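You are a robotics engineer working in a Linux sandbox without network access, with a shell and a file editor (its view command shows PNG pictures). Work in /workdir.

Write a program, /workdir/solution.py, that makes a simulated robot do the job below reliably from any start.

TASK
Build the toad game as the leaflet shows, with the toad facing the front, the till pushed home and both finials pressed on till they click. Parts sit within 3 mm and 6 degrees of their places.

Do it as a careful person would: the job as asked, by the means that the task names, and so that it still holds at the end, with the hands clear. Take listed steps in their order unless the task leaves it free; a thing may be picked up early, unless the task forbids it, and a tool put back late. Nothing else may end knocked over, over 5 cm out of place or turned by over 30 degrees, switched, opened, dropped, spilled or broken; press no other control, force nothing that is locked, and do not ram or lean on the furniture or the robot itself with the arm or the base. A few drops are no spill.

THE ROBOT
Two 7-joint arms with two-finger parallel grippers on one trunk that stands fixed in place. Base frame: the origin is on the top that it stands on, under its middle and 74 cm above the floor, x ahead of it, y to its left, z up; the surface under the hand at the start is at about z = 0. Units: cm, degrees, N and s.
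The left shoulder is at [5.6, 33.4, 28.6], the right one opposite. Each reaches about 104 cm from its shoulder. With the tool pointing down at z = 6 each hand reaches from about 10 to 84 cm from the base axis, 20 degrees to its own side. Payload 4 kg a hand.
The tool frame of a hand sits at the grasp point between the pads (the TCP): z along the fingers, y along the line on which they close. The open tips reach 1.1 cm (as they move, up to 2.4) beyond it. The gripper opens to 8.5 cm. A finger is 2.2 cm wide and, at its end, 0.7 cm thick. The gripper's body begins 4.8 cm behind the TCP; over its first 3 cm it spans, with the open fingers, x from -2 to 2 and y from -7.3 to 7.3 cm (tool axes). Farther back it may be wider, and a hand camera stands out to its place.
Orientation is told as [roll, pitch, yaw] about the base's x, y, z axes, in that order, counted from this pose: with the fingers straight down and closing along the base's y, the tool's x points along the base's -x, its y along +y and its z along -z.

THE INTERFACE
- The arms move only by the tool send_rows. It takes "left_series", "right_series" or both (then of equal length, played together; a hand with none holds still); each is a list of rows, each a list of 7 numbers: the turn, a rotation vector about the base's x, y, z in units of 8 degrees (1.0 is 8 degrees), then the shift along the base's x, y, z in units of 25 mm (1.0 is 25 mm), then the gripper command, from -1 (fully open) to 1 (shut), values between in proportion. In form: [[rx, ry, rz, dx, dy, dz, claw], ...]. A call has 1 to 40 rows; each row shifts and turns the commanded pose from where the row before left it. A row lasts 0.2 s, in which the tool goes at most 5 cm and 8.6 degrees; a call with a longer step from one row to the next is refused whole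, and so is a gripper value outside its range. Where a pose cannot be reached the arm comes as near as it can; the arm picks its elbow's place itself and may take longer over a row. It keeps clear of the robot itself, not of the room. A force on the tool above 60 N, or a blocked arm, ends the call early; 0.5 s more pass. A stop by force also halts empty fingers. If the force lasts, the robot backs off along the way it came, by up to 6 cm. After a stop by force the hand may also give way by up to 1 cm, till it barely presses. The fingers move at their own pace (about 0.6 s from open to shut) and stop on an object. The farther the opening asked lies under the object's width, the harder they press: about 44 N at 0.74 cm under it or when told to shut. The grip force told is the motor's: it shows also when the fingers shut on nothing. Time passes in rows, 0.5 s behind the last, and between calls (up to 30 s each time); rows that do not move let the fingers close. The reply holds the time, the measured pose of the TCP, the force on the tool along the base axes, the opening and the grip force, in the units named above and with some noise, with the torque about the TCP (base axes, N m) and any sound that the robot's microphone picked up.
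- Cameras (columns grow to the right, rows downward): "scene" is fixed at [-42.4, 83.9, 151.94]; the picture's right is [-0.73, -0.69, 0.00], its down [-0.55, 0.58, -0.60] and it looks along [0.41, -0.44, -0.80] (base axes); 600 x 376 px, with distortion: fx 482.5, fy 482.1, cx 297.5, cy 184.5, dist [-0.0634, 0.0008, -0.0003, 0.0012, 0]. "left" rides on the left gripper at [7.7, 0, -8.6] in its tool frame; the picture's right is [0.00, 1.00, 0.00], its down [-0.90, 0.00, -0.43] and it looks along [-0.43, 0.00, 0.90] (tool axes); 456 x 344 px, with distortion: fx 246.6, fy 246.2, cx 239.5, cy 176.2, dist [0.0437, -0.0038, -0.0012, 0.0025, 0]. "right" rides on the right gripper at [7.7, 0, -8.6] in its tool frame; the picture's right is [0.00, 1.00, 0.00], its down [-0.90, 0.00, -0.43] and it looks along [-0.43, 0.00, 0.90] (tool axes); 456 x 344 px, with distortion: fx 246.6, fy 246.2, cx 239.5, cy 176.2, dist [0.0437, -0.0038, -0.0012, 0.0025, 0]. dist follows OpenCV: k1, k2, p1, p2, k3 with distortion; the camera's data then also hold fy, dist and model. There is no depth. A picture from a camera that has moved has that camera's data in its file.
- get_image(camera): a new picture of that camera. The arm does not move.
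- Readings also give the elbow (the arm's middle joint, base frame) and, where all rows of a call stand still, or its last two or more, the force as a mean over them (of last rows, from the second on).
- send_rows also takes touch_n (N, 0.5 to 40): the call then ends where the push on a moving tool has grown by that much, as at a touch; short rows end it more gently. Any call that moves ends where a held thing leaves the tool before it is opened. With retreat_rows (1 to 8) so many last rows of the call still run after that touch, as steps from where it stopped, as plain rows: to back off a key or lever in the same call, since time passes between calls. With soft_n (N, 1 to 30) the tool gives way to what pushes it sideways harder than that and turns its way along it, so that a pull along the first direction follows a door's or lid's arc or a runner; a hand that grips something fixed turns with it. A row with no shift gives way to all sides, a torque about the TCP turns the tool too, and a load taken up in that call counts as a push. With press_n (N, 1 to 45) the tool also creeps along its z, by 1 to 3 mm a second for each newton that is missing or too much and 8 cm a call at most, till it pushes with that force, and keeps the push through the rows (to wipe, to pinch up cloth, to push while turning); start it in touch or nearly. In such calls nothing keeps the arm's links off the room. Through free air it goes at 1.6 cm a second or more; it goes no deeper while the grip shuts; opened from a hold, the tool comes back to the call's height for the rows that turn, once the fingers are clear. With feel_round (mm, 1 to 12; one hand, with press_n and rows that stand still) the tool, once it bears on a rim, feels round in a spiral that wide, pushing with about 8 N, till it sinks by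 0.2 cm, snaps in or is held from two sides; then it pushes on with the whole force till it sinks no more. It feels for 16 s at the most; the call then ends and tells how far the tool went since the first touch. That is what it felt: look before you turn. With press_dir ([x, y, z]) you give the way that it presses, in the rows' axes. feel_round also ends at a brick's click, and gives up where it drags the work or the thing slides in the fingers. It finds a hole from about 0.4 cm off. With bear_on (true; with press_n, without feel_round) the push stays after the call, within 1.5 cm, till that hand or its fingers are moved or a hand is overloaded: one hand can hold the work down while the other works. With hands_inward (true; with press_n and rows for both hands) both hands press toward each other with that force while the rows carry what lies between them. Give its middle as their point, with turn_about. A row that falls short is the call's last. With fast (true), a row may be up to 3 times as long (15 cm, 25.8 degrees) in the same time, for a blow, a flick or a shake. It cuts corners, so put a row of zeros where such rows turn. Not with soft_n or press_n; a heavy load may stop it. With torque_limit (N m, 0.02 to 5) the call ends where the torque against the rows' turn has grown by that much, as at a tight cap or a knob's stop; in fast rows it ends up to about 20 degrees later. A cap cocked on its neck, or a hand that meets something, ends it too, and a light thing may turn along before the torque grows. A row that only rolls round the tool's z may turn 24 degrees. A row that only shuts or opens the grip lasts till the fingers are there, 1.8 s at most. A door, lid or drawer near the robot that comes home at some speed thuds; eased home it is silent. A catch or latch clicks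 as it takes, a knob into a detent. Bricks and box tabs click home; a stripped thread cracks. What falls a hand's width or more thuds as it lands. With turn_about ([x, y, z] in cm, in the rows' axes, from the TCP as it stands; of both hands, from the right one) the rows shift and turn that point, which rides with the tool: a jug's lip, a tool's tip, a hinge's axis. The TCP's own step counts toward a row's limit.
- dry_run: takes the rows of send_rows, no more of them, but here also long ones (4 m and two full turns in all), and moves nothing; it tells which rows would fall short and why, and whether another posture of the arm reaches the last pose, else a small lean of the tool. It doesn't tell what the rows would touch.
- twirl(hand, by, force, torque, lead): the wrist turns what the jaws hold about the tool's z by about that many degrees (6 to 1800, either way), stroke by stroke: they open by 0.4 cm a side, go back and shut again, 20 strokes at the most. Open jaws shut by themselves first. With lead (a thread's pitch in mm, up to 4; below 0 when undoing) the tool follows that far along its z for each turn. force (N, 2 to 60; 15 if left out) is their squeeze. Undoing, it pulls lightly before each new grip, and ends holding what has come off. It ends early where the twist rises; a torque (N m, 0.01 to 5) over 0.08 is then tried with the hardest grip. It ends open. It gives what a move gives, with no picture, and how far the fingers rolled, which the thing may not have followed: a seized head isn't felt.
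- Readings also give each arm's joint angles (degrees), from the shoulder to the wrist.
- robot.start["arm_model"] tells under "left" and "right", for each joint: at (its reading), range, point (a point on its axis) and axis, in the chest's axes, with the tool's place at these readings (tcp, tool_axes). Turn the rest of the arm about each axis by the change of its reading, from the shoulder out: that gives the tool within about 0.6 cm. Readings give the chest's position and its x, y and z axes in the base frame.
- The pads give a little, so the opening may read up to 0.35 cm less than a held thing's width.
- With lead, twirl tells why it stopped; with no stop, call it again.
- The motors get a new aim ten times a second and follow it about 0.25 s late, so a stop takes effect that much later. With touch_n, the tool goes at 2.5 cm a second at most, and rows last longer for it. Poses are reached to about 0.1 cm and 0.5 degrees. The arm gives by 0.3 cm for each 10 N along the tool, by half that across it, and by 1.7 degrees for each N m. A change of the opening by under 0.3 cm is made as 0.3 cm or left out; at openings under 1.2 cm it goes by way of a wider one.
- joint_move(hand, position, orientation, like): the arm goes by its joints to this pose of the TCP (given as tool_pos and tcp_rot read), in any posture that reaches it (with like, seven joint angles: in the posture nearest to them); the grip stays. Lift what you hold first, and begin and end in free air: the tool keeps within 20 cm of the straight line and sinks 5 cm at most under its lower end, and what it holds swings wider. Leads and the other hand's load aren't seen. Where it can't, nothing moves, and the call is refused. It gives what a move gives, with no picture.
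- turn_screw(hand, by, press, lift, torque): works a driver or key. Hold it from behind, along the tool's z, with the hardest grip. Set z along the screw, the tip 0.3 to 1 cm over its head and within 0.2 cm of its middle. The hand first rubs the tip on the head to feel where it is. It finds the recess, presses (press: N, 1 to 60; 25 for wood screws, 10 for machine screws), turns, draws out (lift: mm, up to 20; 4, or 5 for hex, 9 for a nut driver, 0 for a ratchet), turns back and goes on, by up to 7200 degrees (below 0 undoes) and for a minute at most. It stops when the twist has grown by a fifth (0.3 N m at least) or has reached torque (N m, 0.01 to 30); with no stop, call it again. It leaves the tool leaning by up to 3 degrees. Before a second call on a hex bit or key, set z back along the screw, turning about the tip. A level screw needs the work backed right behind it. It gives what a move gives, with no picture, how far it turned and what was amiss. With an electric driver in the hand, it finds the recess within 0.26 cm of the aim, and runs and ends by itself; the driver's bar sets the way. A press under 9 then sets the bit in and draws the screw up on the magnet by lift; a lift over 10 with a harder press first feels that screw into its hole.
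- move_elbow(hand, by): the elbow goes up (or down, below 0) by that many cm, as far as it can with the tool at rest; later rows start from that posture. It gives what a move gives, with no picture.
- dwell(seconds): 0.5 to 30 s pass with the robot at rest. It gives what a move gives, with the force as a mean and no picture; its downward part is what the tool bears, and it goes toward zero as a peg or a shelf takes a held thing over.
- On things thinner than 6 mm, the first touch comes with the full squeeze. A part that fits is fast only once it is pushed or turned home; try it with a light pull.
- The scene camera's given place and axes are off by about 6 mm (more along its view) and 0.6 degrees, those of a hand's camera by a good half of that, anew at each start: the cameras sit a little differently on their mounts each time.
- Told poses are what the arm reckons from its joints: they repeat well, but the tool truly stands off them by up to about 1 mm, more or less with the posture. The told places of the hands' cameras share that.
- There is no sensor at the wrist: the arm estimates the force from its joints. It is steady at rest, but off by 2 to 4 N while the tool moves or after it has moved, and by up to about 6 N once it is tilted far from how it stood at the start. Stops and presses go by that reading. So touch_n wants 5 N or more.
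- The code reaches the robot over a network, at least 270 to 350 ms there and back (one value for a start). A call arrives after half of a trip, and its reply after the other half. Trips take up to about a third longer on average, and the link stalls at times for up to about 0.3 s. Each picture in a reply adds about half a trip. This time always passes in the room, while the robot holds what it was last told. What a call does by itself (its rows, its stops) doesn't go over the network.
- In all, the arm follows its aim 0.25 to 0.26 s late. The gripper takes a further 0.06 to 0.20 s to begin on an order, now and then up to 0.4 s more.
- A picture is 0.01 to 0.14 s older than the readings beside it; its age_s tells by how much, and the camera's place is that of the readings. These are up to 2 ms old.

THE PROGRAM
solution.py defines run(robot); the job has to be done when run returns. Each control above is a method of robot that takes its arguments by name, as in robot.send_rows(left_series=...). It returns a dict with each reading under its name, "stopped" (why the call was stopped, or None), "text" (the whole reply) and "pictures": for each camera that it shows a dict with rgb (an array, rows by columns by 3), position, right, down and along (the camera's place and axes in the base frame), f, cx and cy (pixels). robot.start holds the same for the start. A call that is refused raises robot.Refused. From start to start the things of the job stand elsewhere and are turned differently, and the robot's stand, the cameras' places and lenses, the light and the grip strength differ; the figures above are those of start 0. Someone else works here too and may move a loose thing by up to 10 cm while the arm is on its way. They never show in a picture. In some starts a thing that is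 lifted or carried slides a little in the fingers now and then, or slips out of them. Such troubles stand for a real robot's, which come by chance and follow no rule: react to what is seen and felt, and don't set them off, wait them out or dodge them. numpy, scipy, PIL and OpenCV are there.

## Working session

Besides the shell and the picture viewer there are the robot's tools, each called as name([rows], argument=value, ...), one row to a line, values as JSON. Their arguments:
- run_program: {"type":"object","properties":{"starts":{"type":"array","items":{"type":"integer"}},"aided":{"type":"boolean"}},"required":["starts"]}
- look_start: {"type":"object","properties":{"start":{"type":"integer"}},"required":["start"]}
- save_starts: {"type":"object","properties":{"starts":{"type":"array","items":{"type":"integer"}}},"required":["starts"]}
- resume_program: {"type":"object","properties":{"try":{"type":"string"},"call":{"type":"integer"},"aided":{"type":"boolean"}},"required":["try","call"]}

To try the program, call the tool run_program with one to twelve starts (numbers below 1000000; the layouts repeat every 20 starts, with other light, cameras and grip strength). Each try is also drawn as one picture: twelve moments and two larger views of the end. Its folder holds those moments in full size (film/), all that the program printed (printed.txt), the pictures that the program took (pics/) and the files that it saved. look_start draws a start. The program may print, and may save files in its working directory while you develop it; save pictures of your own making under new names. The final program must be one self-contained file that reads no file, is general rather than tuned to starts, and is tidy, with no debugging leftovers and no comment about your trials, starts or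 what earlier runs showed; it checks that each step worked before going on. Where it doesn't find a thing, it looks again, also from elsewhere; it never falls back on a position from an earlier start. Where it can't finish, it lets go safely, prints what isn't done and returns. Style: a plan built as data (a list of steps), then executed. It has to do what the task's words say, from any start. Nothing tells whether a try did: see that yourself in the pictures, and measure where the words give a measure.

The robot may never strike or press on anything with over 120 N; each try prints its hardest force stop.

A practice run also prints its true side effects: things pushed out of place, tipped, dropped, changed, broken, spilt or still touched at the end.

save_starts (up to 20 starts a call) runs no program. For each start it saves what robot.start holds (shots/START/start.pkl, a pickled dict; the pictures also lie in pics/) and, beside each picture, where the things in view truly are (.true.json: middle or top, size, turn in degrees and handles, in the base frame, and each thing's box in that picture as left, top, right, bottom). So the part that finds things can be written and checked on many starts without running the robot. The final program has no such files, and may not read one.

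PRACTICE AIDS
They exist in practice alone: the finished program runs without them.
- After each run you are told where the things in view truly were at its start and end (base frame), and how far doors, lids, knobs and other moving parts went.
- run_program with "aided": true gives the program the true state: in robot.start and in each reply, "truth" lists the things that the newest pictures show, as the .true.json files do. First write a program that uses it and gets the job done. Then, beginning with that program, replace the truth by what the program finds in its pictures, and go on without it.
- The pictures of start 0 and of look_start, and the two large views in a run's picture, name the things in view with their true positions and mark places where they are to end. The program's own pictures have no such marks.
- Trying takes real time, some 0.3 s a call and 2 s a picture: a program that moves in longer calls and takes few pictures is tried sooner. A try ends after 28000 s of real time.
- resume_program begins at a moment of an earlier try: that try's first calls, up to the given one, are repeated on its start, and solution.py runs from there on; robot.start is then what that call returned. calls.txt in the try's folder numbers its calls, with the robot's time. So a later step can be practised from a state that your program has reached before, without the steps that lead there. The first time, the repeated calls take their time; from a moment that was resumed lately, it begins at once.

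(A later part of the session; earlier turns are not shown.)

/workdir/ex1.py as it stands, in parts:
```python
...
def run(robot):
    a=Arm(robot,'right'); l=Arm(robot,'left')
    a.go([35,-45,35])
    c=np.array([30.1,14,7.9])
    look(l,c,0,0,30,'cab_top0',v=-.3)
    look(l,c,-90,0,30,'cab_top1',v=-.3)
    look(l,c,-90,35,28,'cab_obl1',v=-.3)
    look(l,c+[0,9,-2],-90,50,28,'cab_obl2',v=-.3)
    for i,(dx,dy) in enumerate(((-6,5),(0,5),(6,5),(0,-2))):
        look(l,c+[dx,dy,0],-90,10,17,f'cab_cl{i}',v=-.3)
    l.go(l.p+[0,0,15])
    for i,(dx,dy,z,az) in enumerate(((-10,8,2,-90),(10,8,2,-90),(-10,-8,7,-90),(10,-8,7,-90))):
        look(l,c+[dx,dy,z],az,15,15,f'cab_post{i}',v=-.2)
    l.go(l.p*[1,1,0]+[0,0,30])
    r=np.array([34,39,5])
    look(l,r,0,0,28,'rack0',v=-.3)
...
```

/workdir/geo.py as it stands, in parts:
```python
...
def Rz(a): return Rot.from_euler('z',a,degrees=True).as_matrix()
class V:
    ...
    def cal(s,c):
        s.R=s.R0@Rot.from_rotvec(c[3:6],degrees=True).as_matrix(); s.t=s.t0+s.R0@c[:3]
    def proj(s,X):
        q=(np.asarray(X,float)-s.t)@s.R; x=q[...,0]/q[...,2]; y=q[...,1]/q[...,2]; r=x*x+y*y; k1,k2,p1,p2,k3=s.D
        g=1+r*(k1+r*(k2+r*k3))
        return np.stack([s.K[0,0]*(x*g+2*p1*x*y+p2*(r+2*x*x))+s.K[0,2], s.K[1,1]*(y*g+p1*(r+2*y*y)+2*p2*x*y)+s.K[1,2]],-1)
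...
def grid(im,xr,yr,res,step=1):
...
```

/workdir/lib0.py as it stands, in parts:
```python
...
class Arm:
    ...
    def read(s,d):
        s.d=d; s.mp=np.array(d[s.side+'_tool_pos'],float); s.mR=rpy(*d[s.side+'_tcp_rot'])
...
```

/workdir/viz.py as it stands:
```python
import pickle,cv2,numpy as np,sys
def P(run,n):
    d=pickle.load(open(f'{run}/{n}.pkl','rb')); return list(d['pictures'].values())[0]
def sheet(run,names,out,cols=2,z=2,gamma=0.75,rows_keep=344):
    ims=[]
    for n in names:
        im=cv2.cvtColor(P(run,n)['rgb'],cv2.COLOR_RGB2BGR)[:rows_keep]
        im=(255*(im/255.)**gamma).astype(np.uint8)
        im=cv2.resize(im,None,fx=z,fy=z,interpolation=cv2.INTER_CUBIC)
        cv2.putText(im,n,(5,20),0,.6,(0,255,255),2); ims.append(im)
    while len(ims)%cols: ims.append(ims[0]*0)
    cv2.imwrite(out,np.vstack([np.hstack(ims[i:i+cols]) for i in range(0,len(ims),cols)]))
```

View /workdir/tmp/a.png

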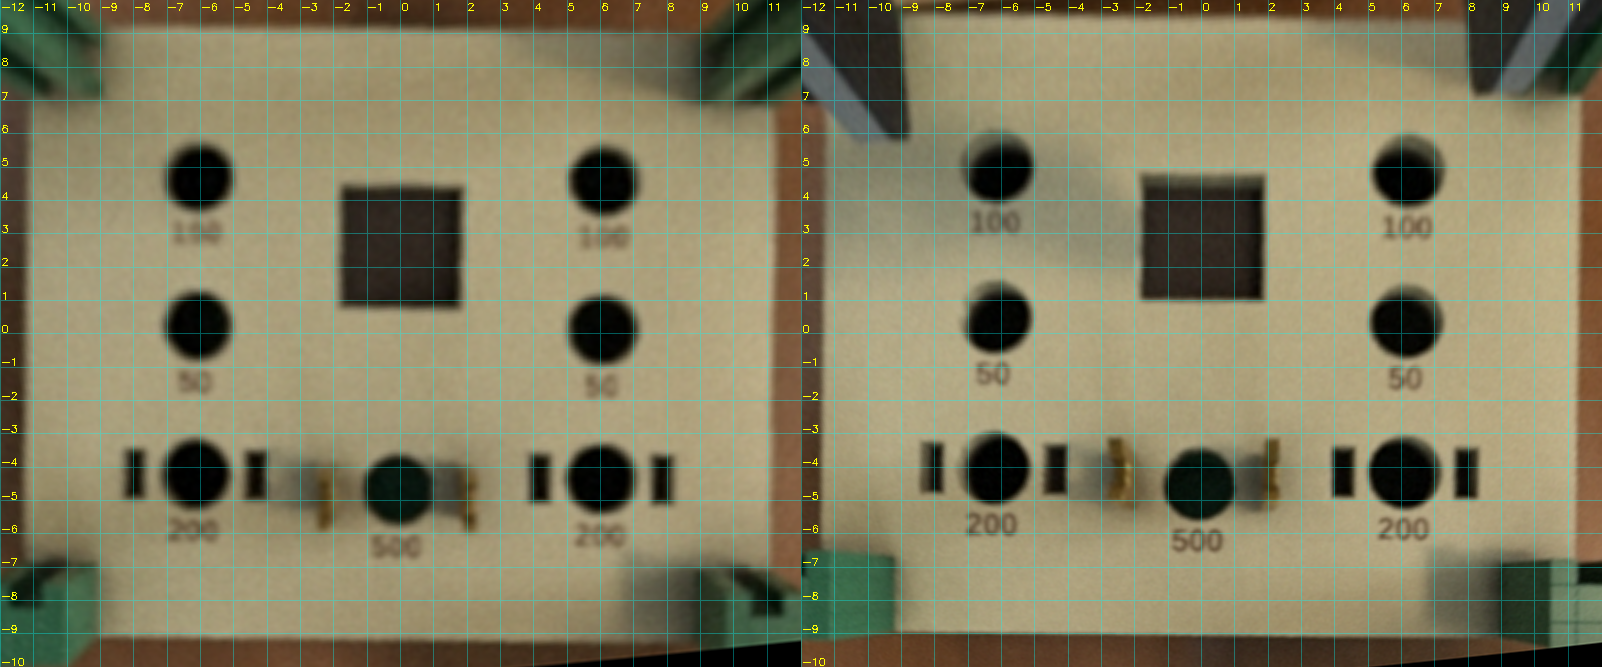

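```bash
cd /workdir; cat > m1.py <<'EOF'
from geo import *
from scipy.ndimage import map_coordinates
r='runs/003_start0'
names=['cab_top0','cab_top1','cab_obl1','cab_obl2','cab_cl0','cab_cl1','cab_cl2','cab_cl3','cab_post0','cab_post1','cab_post2','cab_post3','rack0','rack1']
vs=[V(r,n) for n in names]
G=dict(hx=6.,y1=4.4,y2=0.,y3=-4.2,y4=-4.6,r=1.,sy=2.6,sw=1.85,sd=1.85,lx=1.8,lw=.33,ld=.78,W=11.,D=9.)
keys=list(G)
def edges(g):
    P=[];N=[];K=[]
    def seg(a,b,n,k,kind):
        for t in np.linspace(.18,.82,k): P.append(np.array(a)*(1-t)+np.array(b)*t); N.append(n); K.append(kind)
    def rect(cx,cy,w,d,k,kind):
        seg((cx-w,cy-d),(cx+w,cy-d),(0,1),k[0],kind);seg((cx-w,cy+d),(cx+w,cy+d),(0,-1),k[0],kind)
        seg((cx-w,cy-d),(cx-w,cy+d),(1,0),k[1],kind);seg((cx+w,cy-d),(cx+w,cy+d),(-1,0),k[1],kind)
    for c in [(s*g['hx'],g[k]) for s in (-1,1) for k in ('y1','y2','y3')]+[(0,g['y4'])]:
        for a in np.arange(24)*np.pi/12:
            u=np.array([np.cos(a),np.sin(a)]); P.append(c+g['r']*u); N.append(-u); K.append(0)
    rect(0,g['sy'],g['sw'],g['sd'],(8,8),1)
    for s in (-1,1):
        for t in (-1,1): rect(s*g['hx']+t*g['lx'],g['y3'],g['lw'],g['ld'],(1,3),2)
    for s in (-1,1):
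        seg((-11,s*g['D']),(11,s*g['D']),(0,s),20,3); seg((s*g['W'],-9),(s*g['W'],9),(s,0),20,3)
    return np.c_[P,np.zeros(len(P))],np.c_[N,np.zeros(len(P))],np.array(K)
x=np.r_[30.1,14,6.8,175,np.zeros(6),0,[G[k] for k in keys],np.zeros(6*len(vs))]
def unpack(x):
    g=dict(zip(keys,x[11:11+len(keys)])); P,N,K=edges(g); R=Rz(x[3]); return P@R.T+x[:3],N@R.T,K
def setcal(x):
    for i,v in enumerate(vs): v.cal(x[4:10]+x[11+len(keys)+6*i:][:6])
import sys
gam=float(sys.argv[1])
for it,L in enumerate((6,4,3,2,2)):
    P,N,K=unpack(x); setcal(x); obs=[]
    for v in vs:
        uv=v.proj(P); T=np.cross(N,[0,0,1]); t=v.proj(P+.01*T)-uv; n=np.c_[t[:,1],-t[:,0]]; n/=np.linalg.norm(n,axis=1)[:,None]
        n*=np.sign(((v.proj(P+.01*N)-uv)*n).sum(1))[:,None]
        ok=(((v.t-P)*N).sum(1)/np.linalg.norm(v.t-P,axis=1)<.03)&(uv[:,0]>6)&(uv[:,0]<450)&(uv[:,1]>6)&(uv[:,1]<210)
        s=np.arange(-L,L+.01,.25); Q=uv[:,None]+s[None,:,None]*n[:,None]
        im=cv2.GaussianBlur((v.rgb[...,1]/255.)**gam,(0,0),.6)
        f=lambda d: map_coordinates(im,[Q[...,1]+d*n[:,1:2],Q[...,0]+d*n[:,0:1]],order=3,mode='nearest')
        gr=f(-.5)-f(.5); j=gr.argmax(1); ok&=(j>0)&(j<len(s)-1)&(gr.max(1)>.03); j=np.clip(j,1,len(s)-2); i=np.arange(len(j))
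        d=s[j]+.25*.5*(gr[i,j-1]-gr[i,j+1])/(gr[i,j-1]-2*gr[i,j]+gr[i,j+1]-1e-12)
        obs.append((ok,uv+d[:,None]*n,n))
    def res(x,split=False):
        P,N,K=unpack(x); setcal(x)
        e=[((v.proj(P[ok])-q[ok])*n[ok]).sum(1)+x[10] for v,(ok,q,n) in zip(vs,obs)]
        if split: return e
        return np.concatenate(e+[x[4:7]/.3*.15,x[7:10]/.35*.15,(x[11+len(keys):].reshape(-1,6)/[.04,.04,.04,.04,.04,.04]*.3).ravel(),[(x[11+keys.index('W')]-11)*100]])
    o=least_squares(res,x,loss='soft_l1',f_scale=.2,max_nfev=8); x=o.x
print('pose',x[:4].round(3),'cal',x[4:10].round(3),'bias',x[10].round(3)); print({k:round(float(a),3) for k,a in zip(keys,x[11:])})
for v,e,c in zip(vs,res(x,True),x[11+len(keys):].reshape(-1,6)): print(v.n,len(e),np.median(abs(e)).round(3),c.round(3))
pickle.dump({v.n:x[4:10]+c for v,c in zip(vs,x[11+len(keys):].reshape(-1,6))}|{'pose':x[:4],'cal':x[4:10]},open('tmp/cal0.pkl','wb'))
EOF
python3 m1.py 2.2 | head -2; python3 m1.py 1
```

```text
pose [ 30.187  14.044   7.032 174.803] cal [ 0.027 -0.007 -0.173 -0.075  0.225 -0.391] bias 0.166
{'hx': 6.005, 'y1': 4.607, 'y2': 0.2, 'y3': -4.207, 'y4': -4.609, 'r': 1.102, 'sy': 2.602, 'sw': 1.88, 'sd': 1.879, 'lx': 1.799, 'lw': 0.37, 'ld': 0.777, 'W': 10.999, 'D': 8.992}
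pose [ 30.202  14.017   7.074 174.757] cal [ 0.046  0.046 -0.234 -0.095  0.195 -0.35 ] bias 0.727
{'hx': 6.017, 'y1': 4.623, 'y2': 0.206, 'y3': -4.207, 'y4': -4.615, 'r': 1.091, 'sy': 2.613, 'sw': 1.884, 'sd': 1.883, 'lx': 1.804, 'lw': 0.369, 'ld': 0.79, 'W': 10.998, 'D': 8.99}
cab_top0 167 0.082 [-0.054 -0.001 -0.109 -0.006 -0.007 -0.026]
cab_top1 185 0.085 [-0.014  0.014 -0.089  0.    -0.012 -0.018]
cab_obl1 175 0.085 [ 0.009 -0.002  0.    -0.031  0.013  0.01 ]
cab_obl2 166 0.136 [ 0.043 -0.005 -0.012  0.003  0.024  0.021]
cab_cl0 156 0.074 [-0.006  0.001  0.01   0.015 -0.046  0.   ]
cab_cl1 161 0.071 [ 0.002 -0.009  0.014  0.007 -0.004 -0.009]
cab_cl2 167 0.087 [ 0.006 -0.018  0.025  0.014  0.01   0.012]
cab_cl3 110 0.084 [-0.028  0.004  0.009  0.002 -0.006 -0.012]
cab_post0 82 0.096 [ 0.003 -0.036  0.047  0.005  0.001  0.006]
cab_post1 92 0.076 [ 0.027  0.003 -0.004  0.008  0.003  0.008]
cab_post2 67 0.042 [-0.044 -0.002 -0.004  0.002 -0.006 -0.   ]
cab_post3 68 0.063 [-0.003  0.011  0.035 -0.003  0.004  0.001]
rack0 49 0.101 [ 0.013  0.004 -0.043 -0.003 -0.     0.002]
rack1 54 0.123 [ 0.018  0.03  -0.001 -0.029  0.01  -0.001]
```

```bash
cd /workdir; cat >> geo.py <<'EOF'
def panel(v,o,ex,ey,xr,yr,res,step=.5,gain=.7):
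    im=v.rect(o,ex,ey,xr,yr,res); im=(255*np.clip(im/max(np.percentile(im,99.5),1),0,1)**gain).astype(np.uint8)
    return grid(im,xr,yr,res,step)
def mosaic(rows,out):
    R=[]
    for r in rows:
        h=max(i.shape[0] for i in r); R.append(np.hstack([np.pad(i,((0,h-i.shape[0]),(0,4),(0,0))) for i in r]))
    w=max(i.shape[1] for i in R); cv2.imwrite(out,np.vstack([np.pad(i,((0,4),(0,w-i.shape[1]),(0,0))) for i in R]))
EOF
sed -i 's/^gam=.*/gam=2.2/; s/\[(x\[11+keys.index(.W.)\]-11)\*100\]/[(x[11+keys.index("W")]-11)*100,(x[2]-7)*100]/' m1.py; python3 m1.py | head -2; python3 -c "
from geo import *
C=pickle.load(open('tmp/cal0.pkl','rb')); r='runs/003_start0'
def W(n):
    v=V(r,n); v.cal(C.get(n,C['cal'])); return v
R=Rz(C['pose'][3]); o=np.r_[C['pose'][:2],0]; X,Y,Z=R.T
mosaic([[panel(W('cab_obl2'),o-9*Y,X,Z,(-12,12),(-.5,11),.025,1),panel(W('cab_post1'),o+2.0*X,Y,Z,(-6.5,-2.5),(6.5,11),.01),panel(W('cab_cl0'),o-2.0*X,Y,Z,(-6.5,-2.5),(6.5,11),.01)],
[panel(W('cab_post2'),o+14.8*Z,X,Y,(8,12),(6,10),.01),panel(W('cab_post3'),o+14.8*Z,X,Y,(-12,-8),(6,10),.01),panel(W('cab_post0'),o+9.6*Z,X,Y,(8,12),(-10,-6),.01),panel(W('cab_post1'),o+9.6*Z,X,Y,(-12,-8),(-10,-6),.01)],
[panel(W('cab_cl3'),o+14.8*Z,X,Y,(8,12),(6,10),.01),panel(W('cab_cl1'),o+9.6*Z,X,Y,(-12,-8),(-10,-6),.01),panel(W('cab_obl1'),o-4.6*Y,X,Z,(-4,4),(6.5,10.5),.01)]],'tmp/a.png')
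"
```

```text
pose [ 30.186  14.043   7.    174.8  ] cal [ 0.026 -0.022 -0.145 -0.074  0.223 -0.388] bias 0.161
{'hx': 6.005, 'y1': 4.607, 'y2': 0.2, 'y3': -4.207, 'y4': -4.609, 'r': 1.101, 'sy': 2.602, 'sw': 1.879, 'sd': 1.878, 'lx': 1.799, 'lw': 0.37, 'ld': 0.776, 'W': 10.999, 'D': 8.992}
```

View /workdir/tmp/a.png

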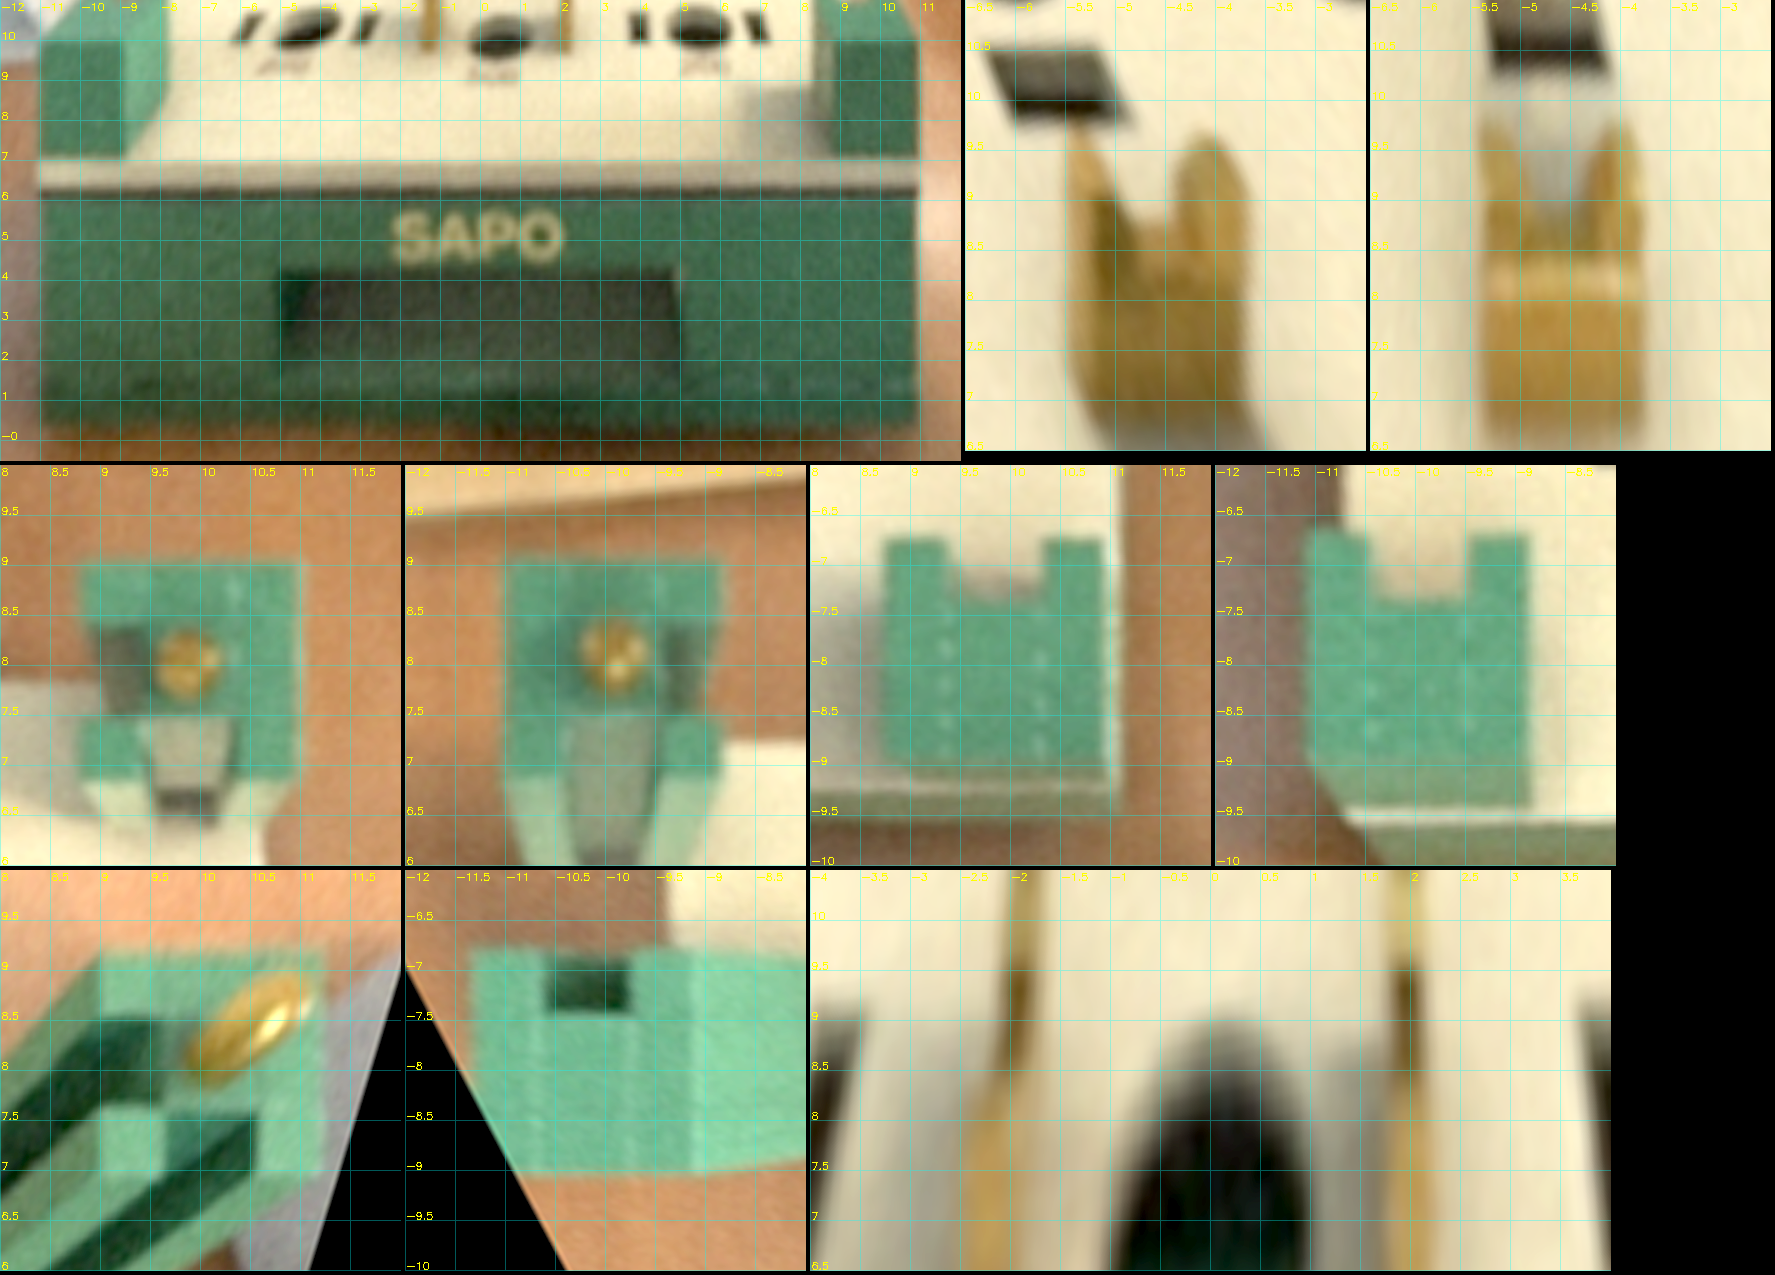

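```bash
mkdir -p /workdir/src; cd /workdir; cat > src/a_base.py <<'EOF'
"""Builds the toad game (sapo) with a two-armed robot.

Lengths are in cm, angles in degrees, forces in N; poses are 4 x 4 matrices.
"""
import itertools
from collections import namedtuple
from functools import lru_cache

import cv2
import numpy as np
from scipy import ndimage
from scipy.spatial import ConvexHull
from scipy.spatial.transform import Rotation

# ---------------------------------------------------------------------------
# Poses
# ---------------------------------------------------------------------------

X, Y, Z = np.eye(3)
DOWN = np.diag([-1.0, 1.0, -1.0, 1.0])      # the tool with its fingers straight down
inv = np.linalg.inv


def length(v):
    return np.linalg.norm(v, axis=-1)


def unit(v):
    v = np.asarray(v, float)
    return v / np.maximum(length(v), 1e-12)[..., None]


def shift(*offset):
    pose = np.eye(4)
    pose[:3, 3] = np.ravel(offset)
    return pose


def turn(axis, angle=1.0):
    pose = np.eye(4)
    pose[:3, :3] = cv2.Rodrigues(np.radians(np.asarray(axis, float) * angle))[0]
    return pose


def about(point, motion):
    """The motion, carried out about a point instead of the origin."""
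    return shift(point) @ motion @ shift(-np.asarray(point))


def apply(pose, points):
    return np.asarray(points, float) @ pose[:3, :3].T + pose[:3, 3]


def rotvec(pose):
    return Rotation.from_matrix(pose[:3, :3]).as_rotvec(degrees=True)


def apart(a, b):
    """Distance and angle between two poses."""
    return length(a[:3, 3] - b[:3, 3]), length(rotvec(inv(a) @ b))


def blend(a, b, share):
    pose = turn(rotvec(b @ inv(a)), share) @ a
    pose[:3, 3] = a[:3, 3] + share * (b[:3, 3] - a[:3, 3])
    return pose


def align(a, b):
    """The least turn that takes direction a to direction b."""
    axis = np.cross(unit(a), unit(b))
    if length(axis) < 1e-8:
        return np.eye(4) if np.dot(a, b) > 0 else turn(unit(np.cross(a, [0.3, 0.5, 0.8])), 180)
    return turn(unit(axis), np.degrees(np.arctan2(length(axis), unit(a) @ unit(b))))


def heading(direction):
    return np.degrees(np.arctan2(direction[1], direction[0]))


def slope(direction):
    """Angle between a direction and the vertical."""
    return np.degrees(np.arccos(np.clip(unit(direction)[2], -1, 1)))


EOF
cat > src/k_kin.py <<'EOF'
# ---------------------------------------------------------------------------
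# Arm kinematics
# ---------------------------------------------------------------------------

class Chain:
    """The joints of one arm, used to choose postures well inside their ranges."""

    REST = np.array([0.0, 20, -30, 90, 0, 70, 0])
    PULL = np.array([0.02, 0.1, 1.0, 0.0, 0.1, 0.05, 0.0])
    MARGIN = np.array([15.0, 15, 15, 5, 15, 8, 14])

    def __init__(self, model, chest):
        self.zero = np.array(model["at"])
        self.low, self.high = np.array(model["range"]).T
        self.points = apply(chest, model["point"])
        self.axes = unit(np.array(model["axis"]) @ chest[:3, :3].T)
        tool = shift(model["tcp"])
        tool[:3, :3] = Rotation.from_matrix(np.array(model["tool_axes"]).T).as_matrix()
        self.tool = chest @ tool

    def forward(self, angles):
        """Tool pose, and a point and an axis for each joint."""
        motion, points, axes = np.eye(4), [], []
        for point, axis, angle in zip(self.points, self.axes, angles - self.zero):
            points.append(apply(motion, point))
            axes.append(motion[:3, :3] @ axis)
            step = turn(axis, angle)
            step[:3, 3] = point - step[:3, :3] @ point
            motion = motion @ step
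        return motion @ self.tool, np.array(points), np.array(axes)

    def follow(self, goal, angles, relax=False):
        """Angles near the given ones that reach the goal, or None.

        With relax, the spare freedom moves the arm toward its rest posture.
        """
        low, high = self.low + self.MARGIN, self.high - self.MARGIN
        for _ in range(60):
            pose, points, axes = self.forward(angles)
            error = np.r_[goal[:3, 3] - pose[:3, 3], rotvec(goal @ inv(pose)) / 2]
            jacobian = np.c_[np.radians(np.cross(axes, pose[:3, 3] - points)), axes / 2].T
            excess = np.clip(angles, low, high) - angles
            pull = self.PULL * 1e-3 * relax
            stiff = 0.05 * (excess != 0) * relax
            step = np.linalg.solve(30 * jacobian.T @ jacobian + np.diag(pull + stiff + 1e-3),
                                   30 * jacobian.T @ error + pull * (self.REST - angles) + stiff * excess)
            angles = angles + step * min(1, 25 / np.abs(step).max(initial=1e-9))
            if np.abs(step).max() < 0.3:
                break
        inside = np.all((angles > self.low + 1) & (angles < self.high - 1))
        return angles if inside and length(error) < 0.3 else None

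    def postures(self, goal):
        """Easy postures that reach the goal, the easiest first."""
        wrist = goal[:3, 3] - 31 * goal[:3, 2] - self.points[1]
        seed = self.REST.copy()
        seed[0] = self.zero[0]
        _, points, axes = self.forward(seed)
        seed[0] += axes[0, 2] * ((heading(wrist) - heading(points[5] - points[1]) + 180) % 360 - 180)
        pose, _, axes = self.forward(seed)
        roll = rotvec(align(goal[:3, 2], pose[:3, 2]) @ goal @ inv(pose)) @ axes[6]
        found = []
        for last in (roll - 360, roll, roll + 360):
            if abs(last) < 235:
                angles = self.follow(goal, np.r_[seed[:6], last], relax=True)
                if angles is not None:
                    found.append(angles)
        return sorted(found, key=self.strain)

    def strain(self, angles):
        room = np.minimum(angles - self.low, self.high - angles) / self.MARGIN
        straight_wrist = max(0, 1 - abs(angles[5]) / 20)
        return (self.PULL @ ((angles - self.REST) / 90) ** 2
                + np.sum(np.maximum(0, 1.3 - room) ** 2) + 2 * straight_wrist)


EOF
cat > t_kin.py <<'EOF'
exec(open('src/a_base.py').read()); exec(open('src/k_kin.py').read())
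import pickle,time
d=pickle.load(open('shots/0/start.pkl','rb'))
chest=shift(d['chest position']); chest[:3,:3]=np.array(d['chest axes']).T
for side in ('left','right'):
    c=Chain(d['arm_model'][side],chest); print(c.forward(c.zero)[0].round(3), c.points)
    t=time.time()
    for p in ([30,14,10],[23,-27,3],[27,-27,3],[43,-50,2],[43,-15,3],[34,44,8],[15,0,3],[35,10,35]):
        for yaw in (0,90,180,-90):
            g=shift(p)@turn(Z,yaw)@DOWN
            print(side,p,yaw,[(q.round().astype(int).tolist(),round(c.strain(q),2)) for q in c.postures(g)])
    print(time.time()-t)
EOF
python3 t_kin.py | grep -v '^ *\['
```

```text
left [30, 14, 10] 0 [([16, 23, -28, 128, 20, 33, 120], np.float64(0.01)), ([88, 36, 71, 131, -48, 48, -164], np.float64(1.56))]
left [30, 14, 10] 90 [([16, 23, -28, 128, 20, 33, 30], np.float64(0.01))]
left [30, 14, 10] 180 [([16, 23, -28, 128, 20, 33, -60], np.float64(0.01))]
left [30, 14, 10] -90 [([16, 23, -28, 128, 20, 33, -150], np.float64(0.01)), ([-13, 55, -84, 128, 63, 65, 163], np.float64(0.6))]
left [23, -27, 3] 0 [([63, 61, -26, 63, 27, 61, 90], np.float64(0.04))]
left [23, -27, 3] 90 [([63, 61, -26, 63, 27, 61, 0], np.float64(0.04))]
left [23, -27, 3] 180 [([63, 61, -26, 63, 27, 61, -90], np.float64(0.04))]
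left [23, -27, 3] -90 [([75, 58, 3, 64, -3, 58, -162], np.float64(0.31)), ([51, 73, -63, 63, 62, 76, 164], np.float64(0.47))]
left [27, -27, 3] 0 [([60, 63, -26, 60, 26, 63, 95], np.float64(0.04))]
left [27, -27, 3] 90 [([60, 63, -26, 60, 26, 63, 5], np.float64(0.04))]
left [27, -27, 3] 180 [([60, 63, -26, 60, 26, 63, -85], np.float64(0.04))]
left [27, -27, 3] -90 [([70, 60, -2, 60, 2, 60, -162], np.float64(0.26)), ([47, 79, -74, 59, 72, 83, 166], np.float64(0.81))]
left [43, -50, 2] 0 []
left [43, -50, 2] 90 []
left [43, -50, 2] 180 []
left [43, -50, 2] -90 []
left [43, -15, 3] 0 [([40, 59, -26, 68, 27, 58, 111], np.float64(0.03))]
left [43, -15, 3] 90 [([40, 59, -26, 68, 27, 58, 21], np.float64(0.03))]
left [43, -15, 3] 180 [([40, 59, -26, 68, 27, 58, -69], np.float64(0.03))]
left [43, -15, 3] -90 [([40, 59, -26, 68, 27, 58, -159], np.float64(0.06))]
left [34, 44, 8] 0 [([-53, 30, -42, 130, 39, 33, 161], np.float64(0.16)), ([-24, 23, -3, 131, 3, 26, -162], np.float64(0.22))]
left [34, 44, 8] 90 [([-42, 26, -27, 131, 25, 28, 86], np.float64(0.02))]
left [34, 44, 8] 180 [([-42, 26, -27, 131, 25, 28, -4], np.float64(0.02))]
left [34, 44, 8] -90 [([-42, 26, -27, 131, 25, 28, -94], np.float64(0.02))]
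left [15, 0, 3] 0 [([56, 37, -26, 125, 38, 25, 68], np.float64(0.04))]
left [15, 0, 3] 90 [([56, 37, -26, 125, 38, 25, -22], np.float64(0.04))]
left [15, 0, 3] 180 [([56, 37, -26, 125, 38, 25, -112], np.float64(0.04))]
left [15, 0, 3] -90 [([56, 37, -26, 125, 38, 25, 158], np.float64(0.05)), ([76, 34, 2, 126, -3, 20, -161], np.float64(0.27))]
left [35, 10, 35] 0 [([13, 10, -30, 89, 5, 82, 136], np.float64(0.0)), ([93, 46, 115, 91, -43, 107, -164], np.float64(2.92))]
left [35, 10, 35] 90 [([13, 10, -30, 89, 5, 82, 46], np.float64(0.0))]
left [35, 10, 35] 180 [([13, 10, -30, 89, 5, 82, -44], np.float64(0.0))]
left [35, 10, 35] -90 [([13, 10, -30, 89, 5, 82, -134], np.float64(0.0)), ([-5, 56, -119, 89, 53, 115, 170], np.float64(2.91))]
0.3723006248474121
right [30, 14, 10] 0 [([47, 45, -27, 85, 23, 55, 99], np.float64(0.02))]
right [30, 14, 10] 90 [([55, 42, -13, 86, 11, 53, -162], np.float64(0.17)), ([30, 64, -72, 85, 62, 77, 163], np.float64(0.51))]
right [30, 14, 10] 180 [([47, 45, -27, 85, 23, 55, -81], np.float64(0.02))]
right [30, 14, 10] -90 [([47, 45, -27, 85, 23, 55, 9], np.float64(0.02))]
right [23, -27, 3] 0 []
right [23, -27, 3] 90 []
right [23, -27, 3] 180 []
right [23, -27, 3] -90 []
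right [27, -27, 3] 0 []
right [27, -27, 3] 90 []
right [27, -27, 3] 180 []
right [27, -27, 3] -90 []
right [43, -50, 2] 0 [([-50, 46, -37, 113, 47, 37, 161], np.float64(0.16)), ([-28, 40, -5, 114, 7, 27, -161], np.float64(0.2))]
right [43, -50, 2] 90 [([-42, 43, -25, 113, 33, 31, -96], np.float64(0.04))]
right [43, -50, 2] 180 [([-42, 43, -25, 113, 33, 31, -6], np.float64(0.04))]
right [43, -50, 2] -90 [([-42, 43, -25, 113, 33, 31, 84], np.float64(0.04))]
right [43, -15, 3] 0 [([8, 42, -26, 112, 32, 33, 125], np.float64(0.03)), ([53, 44, 41, 114, -46, 39, -163], np.float64(0.85))]
right [43, -15, 3] 90 [([8, 42, -26, 112, 32, 33, -145], np.float64(0.03))]
right [43, -15, 3] 180 [([8, 42, -26, 112, 32, 33, -55], np.float64(0.03))]
right [43, -15, 3] -90 [([8, 42, -26, 112, 32, 33, 35], np.float64(0.03))]
right [34, 44, 8] 0 []
right [34, 44, 8] 90 []
right [34, 44, 8] 180 []
right [34, 44, 8] -90 []
right [15, 0, 3] 0 [([56, 37, -26, 125, 38, 25, 68], np.float64(0.04))]
right [15, 0, 3] 90 [([56, 37, -26, 125, 38, 25, 158], np.float64(0.05)), ([76, 34, 2, 126, -3, 20, -161], np.float64(0.27))]
right [15, 0, 3] 180 [([56, 37, -26, 125, 38, 25, -112], np.float64(0.04))]
right [15, 0, 3] -90 [([56, 37, -26, 125, 38, 25, -22], np.float64(0.04))]
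right [35, 10, 35] 0 [([41, 32, -29, 59, 15, 92, 114], np.float64(0.01))]
right [35, 10, 35] 90 [([41, 32, -29, 59, 15, 92, -156], np.float64(0.01))]
right [35, 10, 35] 180 [([41, 32, -29, 59, 15, 92, -66], np.float64(0.01))]
right [35, 10, 35] -90 [([41, 32, -29, 59, 15, 92, 24], np.float64(0.01))]
0.5065922737121582
```

```bash
cd /workdir; cat > lib1.py <<'EOF'
import pickle,time
MOUNT=shift(7.7,0,-8.6); MOUNT[:3,:3]=np.array([[0,1,0],[-.903,0,-.43],[-.43,0,.903]]).T
def pose_of(d,side):
    T=shift(d[side+'_tool_pos']); T[:3,:3]=Rotation.from_euler('xyz',d[side+'_tcp_rot'],degrees=True).as_matrix(); return T@DOWN
class Arm:
    def __init__(s,robot,side):
        d=robot.start; s.r=robot; s.side=side; s.g=-1; s.read(d); s.aim=s.T.copy()
        chest=shift(d['chest position']); chest[:3,:3]=np.array(d['chest axes']).T
        s.c=Chain(d['arm_model'][side],chest)
    def read(s,d):
        s.d=d; s.T=pose_of(d,s.side); s.q=np.array(d[s.side+'_joint angles']); return d
    def jump(s,T):
        qs=s.c.postures(T)
        if not qs: print('no ik',T[:3,3]); return None
        t=time.time()
        try: d=s.read(s.r.joint_move(hand=s.side,position=T[:3,3].tolist(),orientation=Rotation.from_matrix((T@DOWN)[:3,:3]).as_euler('xyz',degrees=True).tolist(),like=qs[0].tolist()))
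        except s.r.Refused as e: print('refused',e); return None
        print('jump',d['clock'],np.round(apart(s.T,T),2),qs[0].round(),s.q,d['stopped']); s.aim=T; return d
    def go(s,T,v=3,w=8,hold=0,**k):
        dp=T[:3,3]-s.aim[:3,3]; rv=rotvec(T@inv(s.aim)); n=int(max(1,np.ceil(length(dp)/v),np.ceil(length(rv)/w)))
        rows=[[*map(float,rv/n/8),*map(float,dp/n/2.5),s.g]]*n+[[0]*6+[s.g]]*hold
        d=s.read(s.r.send_rows(**{s.side+'_series':rows},**k)); s.aim=T if not d['stopped'] else s.T; return d
    def grip(s,gap):
        s.g=float(np.clip(1-2*gap/8.5,-1,1)); d=s.go(s.aim,hold=2); return d
    def snap(s,name,other=None):
        d=s.r.get_image(camera=s.side); d['last']=s.r.dwell(seconds=.5) if other else s.d
        d['last'].pop('pictures',0); pickle.dump(d,open(name+'.pkl','wb'))
def vantage(target,az,tilt,dist,v=-.25):
    T=turn(Z,az)@turn(Y,25.5+np.degrees(np.arctan(v))-tilt)@DOWN
    T[:3,3]=np.array(target)-apply(T@MOUNT,dist*unit([0,v,1])); return T
def look(a,target,az,tilt,dist,name,v=-.25,other=None,safe=26):
    T=vantage(target,az,tilt,dist,v)
    if a.aim[2,3]<safe-.1: a.go(shift(0,0,safe-a.aim[2,3])@a.aim)
    if a.jump(shift(0,0,max(0,safe-T[2,3]))@T) is None: return
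    a.go(T,hold=2); a.snap(name,other)
EOF
cat > ex1.py <<'EOF'
def run(robot):
    a=Arm(robot,'right'); l=Arm(robot,'left')
    a.jump(shift(35,-40,35)@DOWN)
    P=np.array([38,10,28.])
    for yaw in (0,90):
        l.jump(shift(P)@turn(Z,yaw)@DOWN)
        look(a,P+[0,0,8],90,85,33,f'grip_far{yaw}',other=1,v=-.3)
        look(a,P+[0,0,3],90,85,22,f'grip_{yaw}_85',other=1,v=-.3)
        if yaw==90:
            for g in (5,2.5,1,0):
                d=l.grip(g); print(g,d['left_finger_gap'],d['left_gripper_force']); a.snap(f'grip_{yaw}_{g}',1)
            l.grip(8.5)
        a.go(shift(0,-15,0)@a.aim)
    l.jump(shift(35,45,35)@DOWN)
    c=np.array([30.2,14,7])
    for i,(az,tilt,dist) in enumerate(((0,0,34),(90,10,24),(180,5,26),(-90,10,24),(45,30,28),(135,30,28))):
        look(a,c,az,tilt,dist,f'rcal{i}',v=-.3)
    b=np.array([34.5,-12,1.5])
    for i,(az,tilt) in enumerate(((0,0),(90,20),(180,20),(-90,10),(45,45),(135,50),(90,60),(0,55))):
        look(a,[38,-10,2],az,tilt,20,f'brass{i}',v=-.2)
    for i,(az,tilt) in enumerate(((0,10),(90,20),(180,20),(-90,30),(90,60))):
        look(a,[26.4,-11.4,2],az,tilt,21,f'till{i}',v=-.25)
    a.go(shift(0,0,15)@a.aim); a.jump(shift(35,-40,35)@DOWN)
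    for i,(az,tilt,dist) in enumerate(((-90,55,24),(-60,60,22),(-120,60,22))):
        look(l,[31,23,4],az,tilt,dist,f'front{i}',v=-.1)
EOF
cat src/a_base.py src/k_kin.py lib1.py ex1.py > solution.py
```

```text
(no output)
```

run_program(starts=[0])

```text
start 0: the program ran to its end; ended at 349 s after 120 calls; force stops 0; side effects: none; picture: runs/004_start0/film.png
truly, at the start (base frame, cm): toad game cabinet middle [30.1, 14.0, 7.9], turned 175.0 degrees; back wall middle [34.0, 44.5, 5.0], turned 0.0 degrees; side wall middle [34.0, 39.0, 4.6], turned 0.0 degrees; side wall middle [34.0, 33.5, 4.6], turned 0.0 degrees; brass toad middle [35.9, -7.6, 3.5], turned 39.0 degrees; brass mill middle [42.5, -6.0, 1.9], turned -90.0 degrees; brass bridge middle [36.7, -13.2, 2.7], turned 0.0 degrees; brass bridge middle [36.7, -18.4, 2.7], turned 0.0 degrees; score till middle [26.4, -11.4, 2.3], turned 179.0 degrees; brass finial middle [43.0, -14.5, 2.4], turned -90.0 degrees; brass finial middle [43.0, -19.0, 2.4], turned -90.0 degrees; toad game leaflet middle [58.9, -12.5, 13.3], turned -88.0 degrees; brass parts board middle [34.5, -12.0, 1.0], turned -90.0 degrees; wall board rack middle [34.0, 39.0, 1.1], turned -90.0 degrees
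truly, at the end (base frame, cm): toad game cabinet middle [30.1, 14.0, 7.9], turned 175.0 degrees; back wall middle [34.0, 44.5, 5.0], turned 0.0 degrees; side wall middle [34.0, 39.0, 4.6], turned 0.0 degrees; side wall middle [34.0, 33.5, 4.6], turned 0.0 degrees; brass toad middle [35.9, -7.6, 3.5], turned 39.0 degrees; brass mill middle [42.5, -6.0, 1.9], turned -90.0 degrees; brass bridge middle [36.7, -13.2, 2.7], turned 0.0 degrees; brass bridge middle [36.7, -18.4, 2.7], turned 0.0 degrees; score till middle [26.4, -11.4, 2.3], turned 179.0 degrees; brass finial middle [43.0, -14.5, 2.4], turned -90.0 degrees; brass finial middle [43.0, -19.0, 2.4], turned -90.0 degrees; wall board rack middle [34.0, 39.0, 1.1], turned -90.0 degrees; brass parts board middle [34.5, -12.0, 1.0], turned -90.0 degrees; toad game leaflet middle [58.9, -12.5, 13.3], turned -88.0 degrees
6  46.4  11.9  97.9 115.9] None
jump 109.8 [0.02 0.17] [  55.   37.  -18.   64.   11.   79. -162.] [  55.8   37.3  -16.6   63.8    9.7   79.2 -160.8] None
jump 118.3 [0.04 0.32] [ 53.  31. -29.  77.  19.  75. -83.] [ 52.4  31.1 -29.2  77.6  19.   74.4 -83. ] None
jump 127.4 [0.08 0.22] [ 44.  31. -29.  77.  15.  77.  17.] [ 44.   31.3 -29.   76.9  15.5  76.6  16.6] None
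jump 137.9 [0.08 0.14] [ 47.  18. -29. 101.  26.  47. 137.] [ 45.1  17.9 -31.4 101.1  26.6  47.1 135.9] None
jump 152.7 [0.02 0.23] [ 28.  33. -31.  79.  -5.  68. -98.] [ 28.8  32.6 -29.7  79.2  -5.7  68.4 -97. ] None
jump 167.7 [0.09 0.1 ] [ 10.  32. -29.  77.   7.  85. 142.] [  9.1  32.7 -30.8  77.1   7.6  85.7 141.3] None
jump 187.2 [0.05 0.1 ] [  11.   16.  -30.  100.    4.   63. -131.] [  13.1   15.4  -26.2   99.7    2.5   62.8 -129.4] None
jump 197.5 [0.05 0.29] [ 12.  19. -30.  96.   6.  72. -43.] [ 13.2  18.5 -28.5  96.1   5.4  72.1 -42.9] None
jump 208.4 [0.05 0.11] [  4.  13. -30. 103.   3.  63.  56.] [  3.2  12.8 -30.1 103.3   3.1  63.3  56.1] None
jump 223.7 [0.06 0.13] [  -7.   -7.  -29.  131.  -30.   30. -136.] [  -9.5   -7.3  -32.   130.6  -30.6   29.9 -135. ] None
jump 236.0 [0.02 0.27] [-11.  32. -31.  88. -16.  81. -59.] [ -9.1  31.8 -28.2  87.7 -17.   81.5 -57.3] None
jump 243.2 [0.05 0.29] [-34.  16. -31. 120. -45.  59. -57.] [-33.6  16.3 -29.8 120.1 -45.4  59.5 -56.8] None
jump 255.2 [0.04 0.33] [ 44.   2. -30. 131.  56.  50.  68.] [ 41.6   2.1 -31.8 130.6  56.4  50.   67.7] None
jump 264.4 [0.02 0.22] [ 14.   8. -30. 108.   3.  66. 135.] [ 13.9   8.  -30.2 108.3   3.4  65.7 134.6] None
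jump 283.5 [0.05 0.3 ] [  12.    0.  -30.  116.   -7.   58. -128.] [  20.7    0.   -21.1  116.6   -7.8   57.9 -127.8] None
jump 293.2 [0.05 0.4 ] [ 15.   7. -31. 111.  -3.  70. -44.] [ 15.    6.3 -30.1 110.8  -3.3  69.6 -43.7] None
jump 301.8 [0.07 0.29] [ 34.  16. -30. 102.  16.  81.  21.] [ 33.1  16.3 -30.7 102.5  16.4  81.2  21. ] None
jump 310.9 [0.05 0.17] [-51.   4. -30. 137. -46.  69. -40.] [-45.8   3.4 -24.5 137.  -46.6  69.7 -40.2] None
jump 325.5 [0.03 0.22] [ -50.   -1.  -35.   99.   -1.   81. -165.] [ -56.2   -0.9  -40.9   99.3   -0.9   81.4 -164.6] None
jump 332.1 [0.06 0.43] [-60.   8. -30. 120. -27.  73. -48.] [-56.6   8.2 -26.  120.1 -27.5  73.9 -47.3] None
jump 338.5 [0.09 0.2 ] [-85.  -8. -28. 138. -40.  75. -43.] [-81.   -8.3 -25.1 138.4 -40.5  74.8 -43.2] None
jump 346.3 [0.06 0.22] [-42.  25. -30. 103. -17.  84. -43.] [-40.5  24.7 -28.8 102.6 -17.5  84.  -42.6] None
```

```bash
cd /workdir; head -24 runs/004_start0/printed.txt; head -30 runs/004_start0/calls.txt | tr '\n' ';'; ls -l --time-style=full-iso runs/004_start0/*.pkl runs/003_start0/{cab_top0,rack4}.pkl runs/002_start0/leaf_{all,32}.pkl | awk '{print $7,$9}' | sort | head -50 | cut -c1-8,19- | tr '\n' ' '; python3 -c "
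from viz import *
r='runs/004_start0'
sheet(r,['grip_far0','grip_far90','grip_0_85','grip_90_85','grip_90_2.5','grip_90_0'],'tmp/a.png',cols=3,z=1.4)
"
```

```text
jump 16.2 [0.07 0.2 ] [ -50.   -1.  -35.   99.   -1.   81. -165.] [ -38.4   -1.2  -24.1   99.6   -0.3   81.4 -165.6] None
jump 20.0 [0.07 0.22] [ 13.  16. -30.  95.   8.  71. 136.] [ 11.6  16.2 -30.8  95.1   8.5  71.3 135.8] None
jump 26.7 [0.02 0.25] [-43.  13. -31. 114. -66.  89. -54.] [-42.   13.2 -29.8 113.9 -66.   88.8 -54.2] None
jump 32.1 [0.02 0.28] [-23.  18. -31. 122. -79.  68. -44.] [-22.7  18.1 -30.5 122.5 -79.4  68.7 -44. ] None
jump 43.0 [0.05 0.33] [ 13.  16. -30.  95.   8.  71.  46.] [ 13.4  16.  -28.6  95.1   7.9  71.2  46.4] None
jump 44.6 [0.04 0.14] [-43.  13. -31. 114. -66.  89. -54.] [-41.4  12.9 -29.  113.9 -66.1  89.  -54. ] None
jump 50.1 [0.02 0.3 ] [-23.  18. -31. 122. -79.  68. -44.] [-22.8  18.3 -30.7 122.4 -79.3  68.7 -44. ] None
5 5.04 0.0
2.5 2.52 0.0
1 1.05 0.1
0 0.0 31.9
jump 83.8 [0.07 0.22] [ -52.    1.  -30.   97.    1.   81. -158.] [ -41.3    0.9  -18.7   97.6    0.2   81.5 -157.3] None
jump 92.8 [0.02 0.24] [ 42.  43. -29.  46.  11.  98. 116.] [ 42.1  43.3 -29.6  46.4  11.9  97.9 115.9] None
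jump 109.8 [0.02 0.17] [  55.   37.  -18.   64.   11.   79. -162.] [  55.8   37.3  -16.6   63.8    9.7   79.2 -160.8] None
jump 118.3 [0.04 0.32] [ 53.  31. -29.  77.  19.  75. -83.] [ 52.4  31.1 -29.2  77.6  19.   74.4 -83. ] None
jump 127.4 [0.08 0.22] [ 44.  31. -29.  77.  15.  77.  17.] [ 44.   31.3 -29.   76.9  15.5  76.6  16.6] None
jump 137.9 [0.08 0.14] [ 47.  18. -29. 101.  26.  47. 137.] [ 45.1  17.9 -31.4 101.1  26.6  47.1 135.9] None
jump 152.7 [0.02 0.23] [ 28.  33. -31.  79.  -5.  68. -98.] [ 28.8  32.6 -29.7  79.2  -5.7  68.4 -97. ] None
jump 167.7 [0.09 0.1 ] [ 10.  32. -29.  77.   7.  85. 142.] [  9.1  32.7 -30.8  77.1   7.6  85.7 141.3] None
jump 187.2 [0.05 0.1 ] [  11.   16.  -30.  100.    4.   63. -131.] [  13.1   15.4  -26.2   99.7    2.5   62.8 -129.4] None
jump 197.5 [0.05 0.29] [ 12.  19. -30.  96.   6.  72. -43.] [ 13.2  18.5 -28.5  96.1   5.4  72.1 -42.9] None
jump 208.4 [0.05 0.11] [  4.  13. -30. 103.   3.  63.  56.] [  3.2  12.8 -30.1 103.3   3.1  63.3  56.1] None
jump 223.7 [0.06 0.13] [  -7.   -7.  -29.  131.  -30.   30. -136.] [  -9.5   -7.3  -32.   130.6  -30.6   29.9 -135. ] None
jump 236.0 [0.02 0.27] [-11.  32. -31.  88. -16.  81. -59.] [ -9.1  31.8 -28.2  87.7 -17.   81.5 -57.3] None
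1 16.2 s joint_move;2 20.0 s joint_move;3 26.7 s joint_move;4 28.1 s send_rows;5 28.5 s get_image;6 30.1 s dwell;7 32.1 s joint_move;8 33.6 s send_rows;9 34.0 s get_image;10 35.5 s dwell;11 37.4 s send_rows;12 43.0 s joint_move;13 44.6 s joint_move;14 46.1 s send_rows;15 46.4 s get_image;16 48.0 s dwell;17 50.1 s joint_move;18 51.5 s send_rows;19 51.9 s get_image;20 53.5 s dwell;21 55.3 s send_rows;22 55.7 s get_image;23 57.2 s dwell;24 59.1 s send_rows;25 59.5 s get_image;26 61.0 s dwell;27 62.7 s send_rows;28 63.0 s get_image;29 64.6 s dwell;30 66.5 s send_rows;06:24:34 runs/002_start0/leaf_all.pkl 06:25:44 runs/002_start0/leaf_32.pkl 06:27:20 runs/003_start0/cab_top0.pkl 06:32:12 runs/003_start0/rack4.pkl 06:39:34 runs/004_start0/grip_far0.pkl 06:39:45 runs/004_start0/grip_0_85.pkl 06:40:08 runs/004_start0/grip_far90.pkl 06:40:19 runs/004_start0/grip_90_85.pkl 06:40:28 runs/004_start0/grip_90_5.pkl 06:40:37 runs/004_start0/grip_90_2.5.pkl 06:40:44 runs/004_start0/grip_90_1.pkl 06:40:53 runs/004_start0/grip_90_0.pkl 06:41:41 runs/004_start0/rcal0.pkl 06:42:14 runs/004_start0/rcal1.pkl 06:42:30 runs/004_start0/rcal2.pkl 06:42:46 runs/004_start0/rcal3.pkl 06:43:03 runs/004_start0/rcal4.pkl 06:43:29 runs/004_start0/rcal5.pkl 06:43:58 runs/004_start0/brass0.pkl 06:44:31 runs/004_start0/brass1.pkl 06:44:57 runs/004_start0/brass2.pkl 06:45:22 runs/004_start0/brass3.pkl 06:45:49 runs/004_start0/brass4.pkl 06:46:11 runs/004_start0/brass5.pkl 06:46:24 runs/004_start0/brass6.pkl 06:46:45 runs/004_start0/brass7.pkl 06:46:59 runs/004_start0/till0.pkl 06:47:30 runs/004_start0/till1.pkl 06:47:47 runs/004_start0/till2.pkl 06:48:06 runs/004_start0/till3.pkl 06:48:27 runs/004_start0/till4.pkl 06:48:51 runs/004_start0/front0.pkl 06:49:01 runs/004_start0/front1.pkl 06:49:15 runs/004_start0/front2.pkl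 
```

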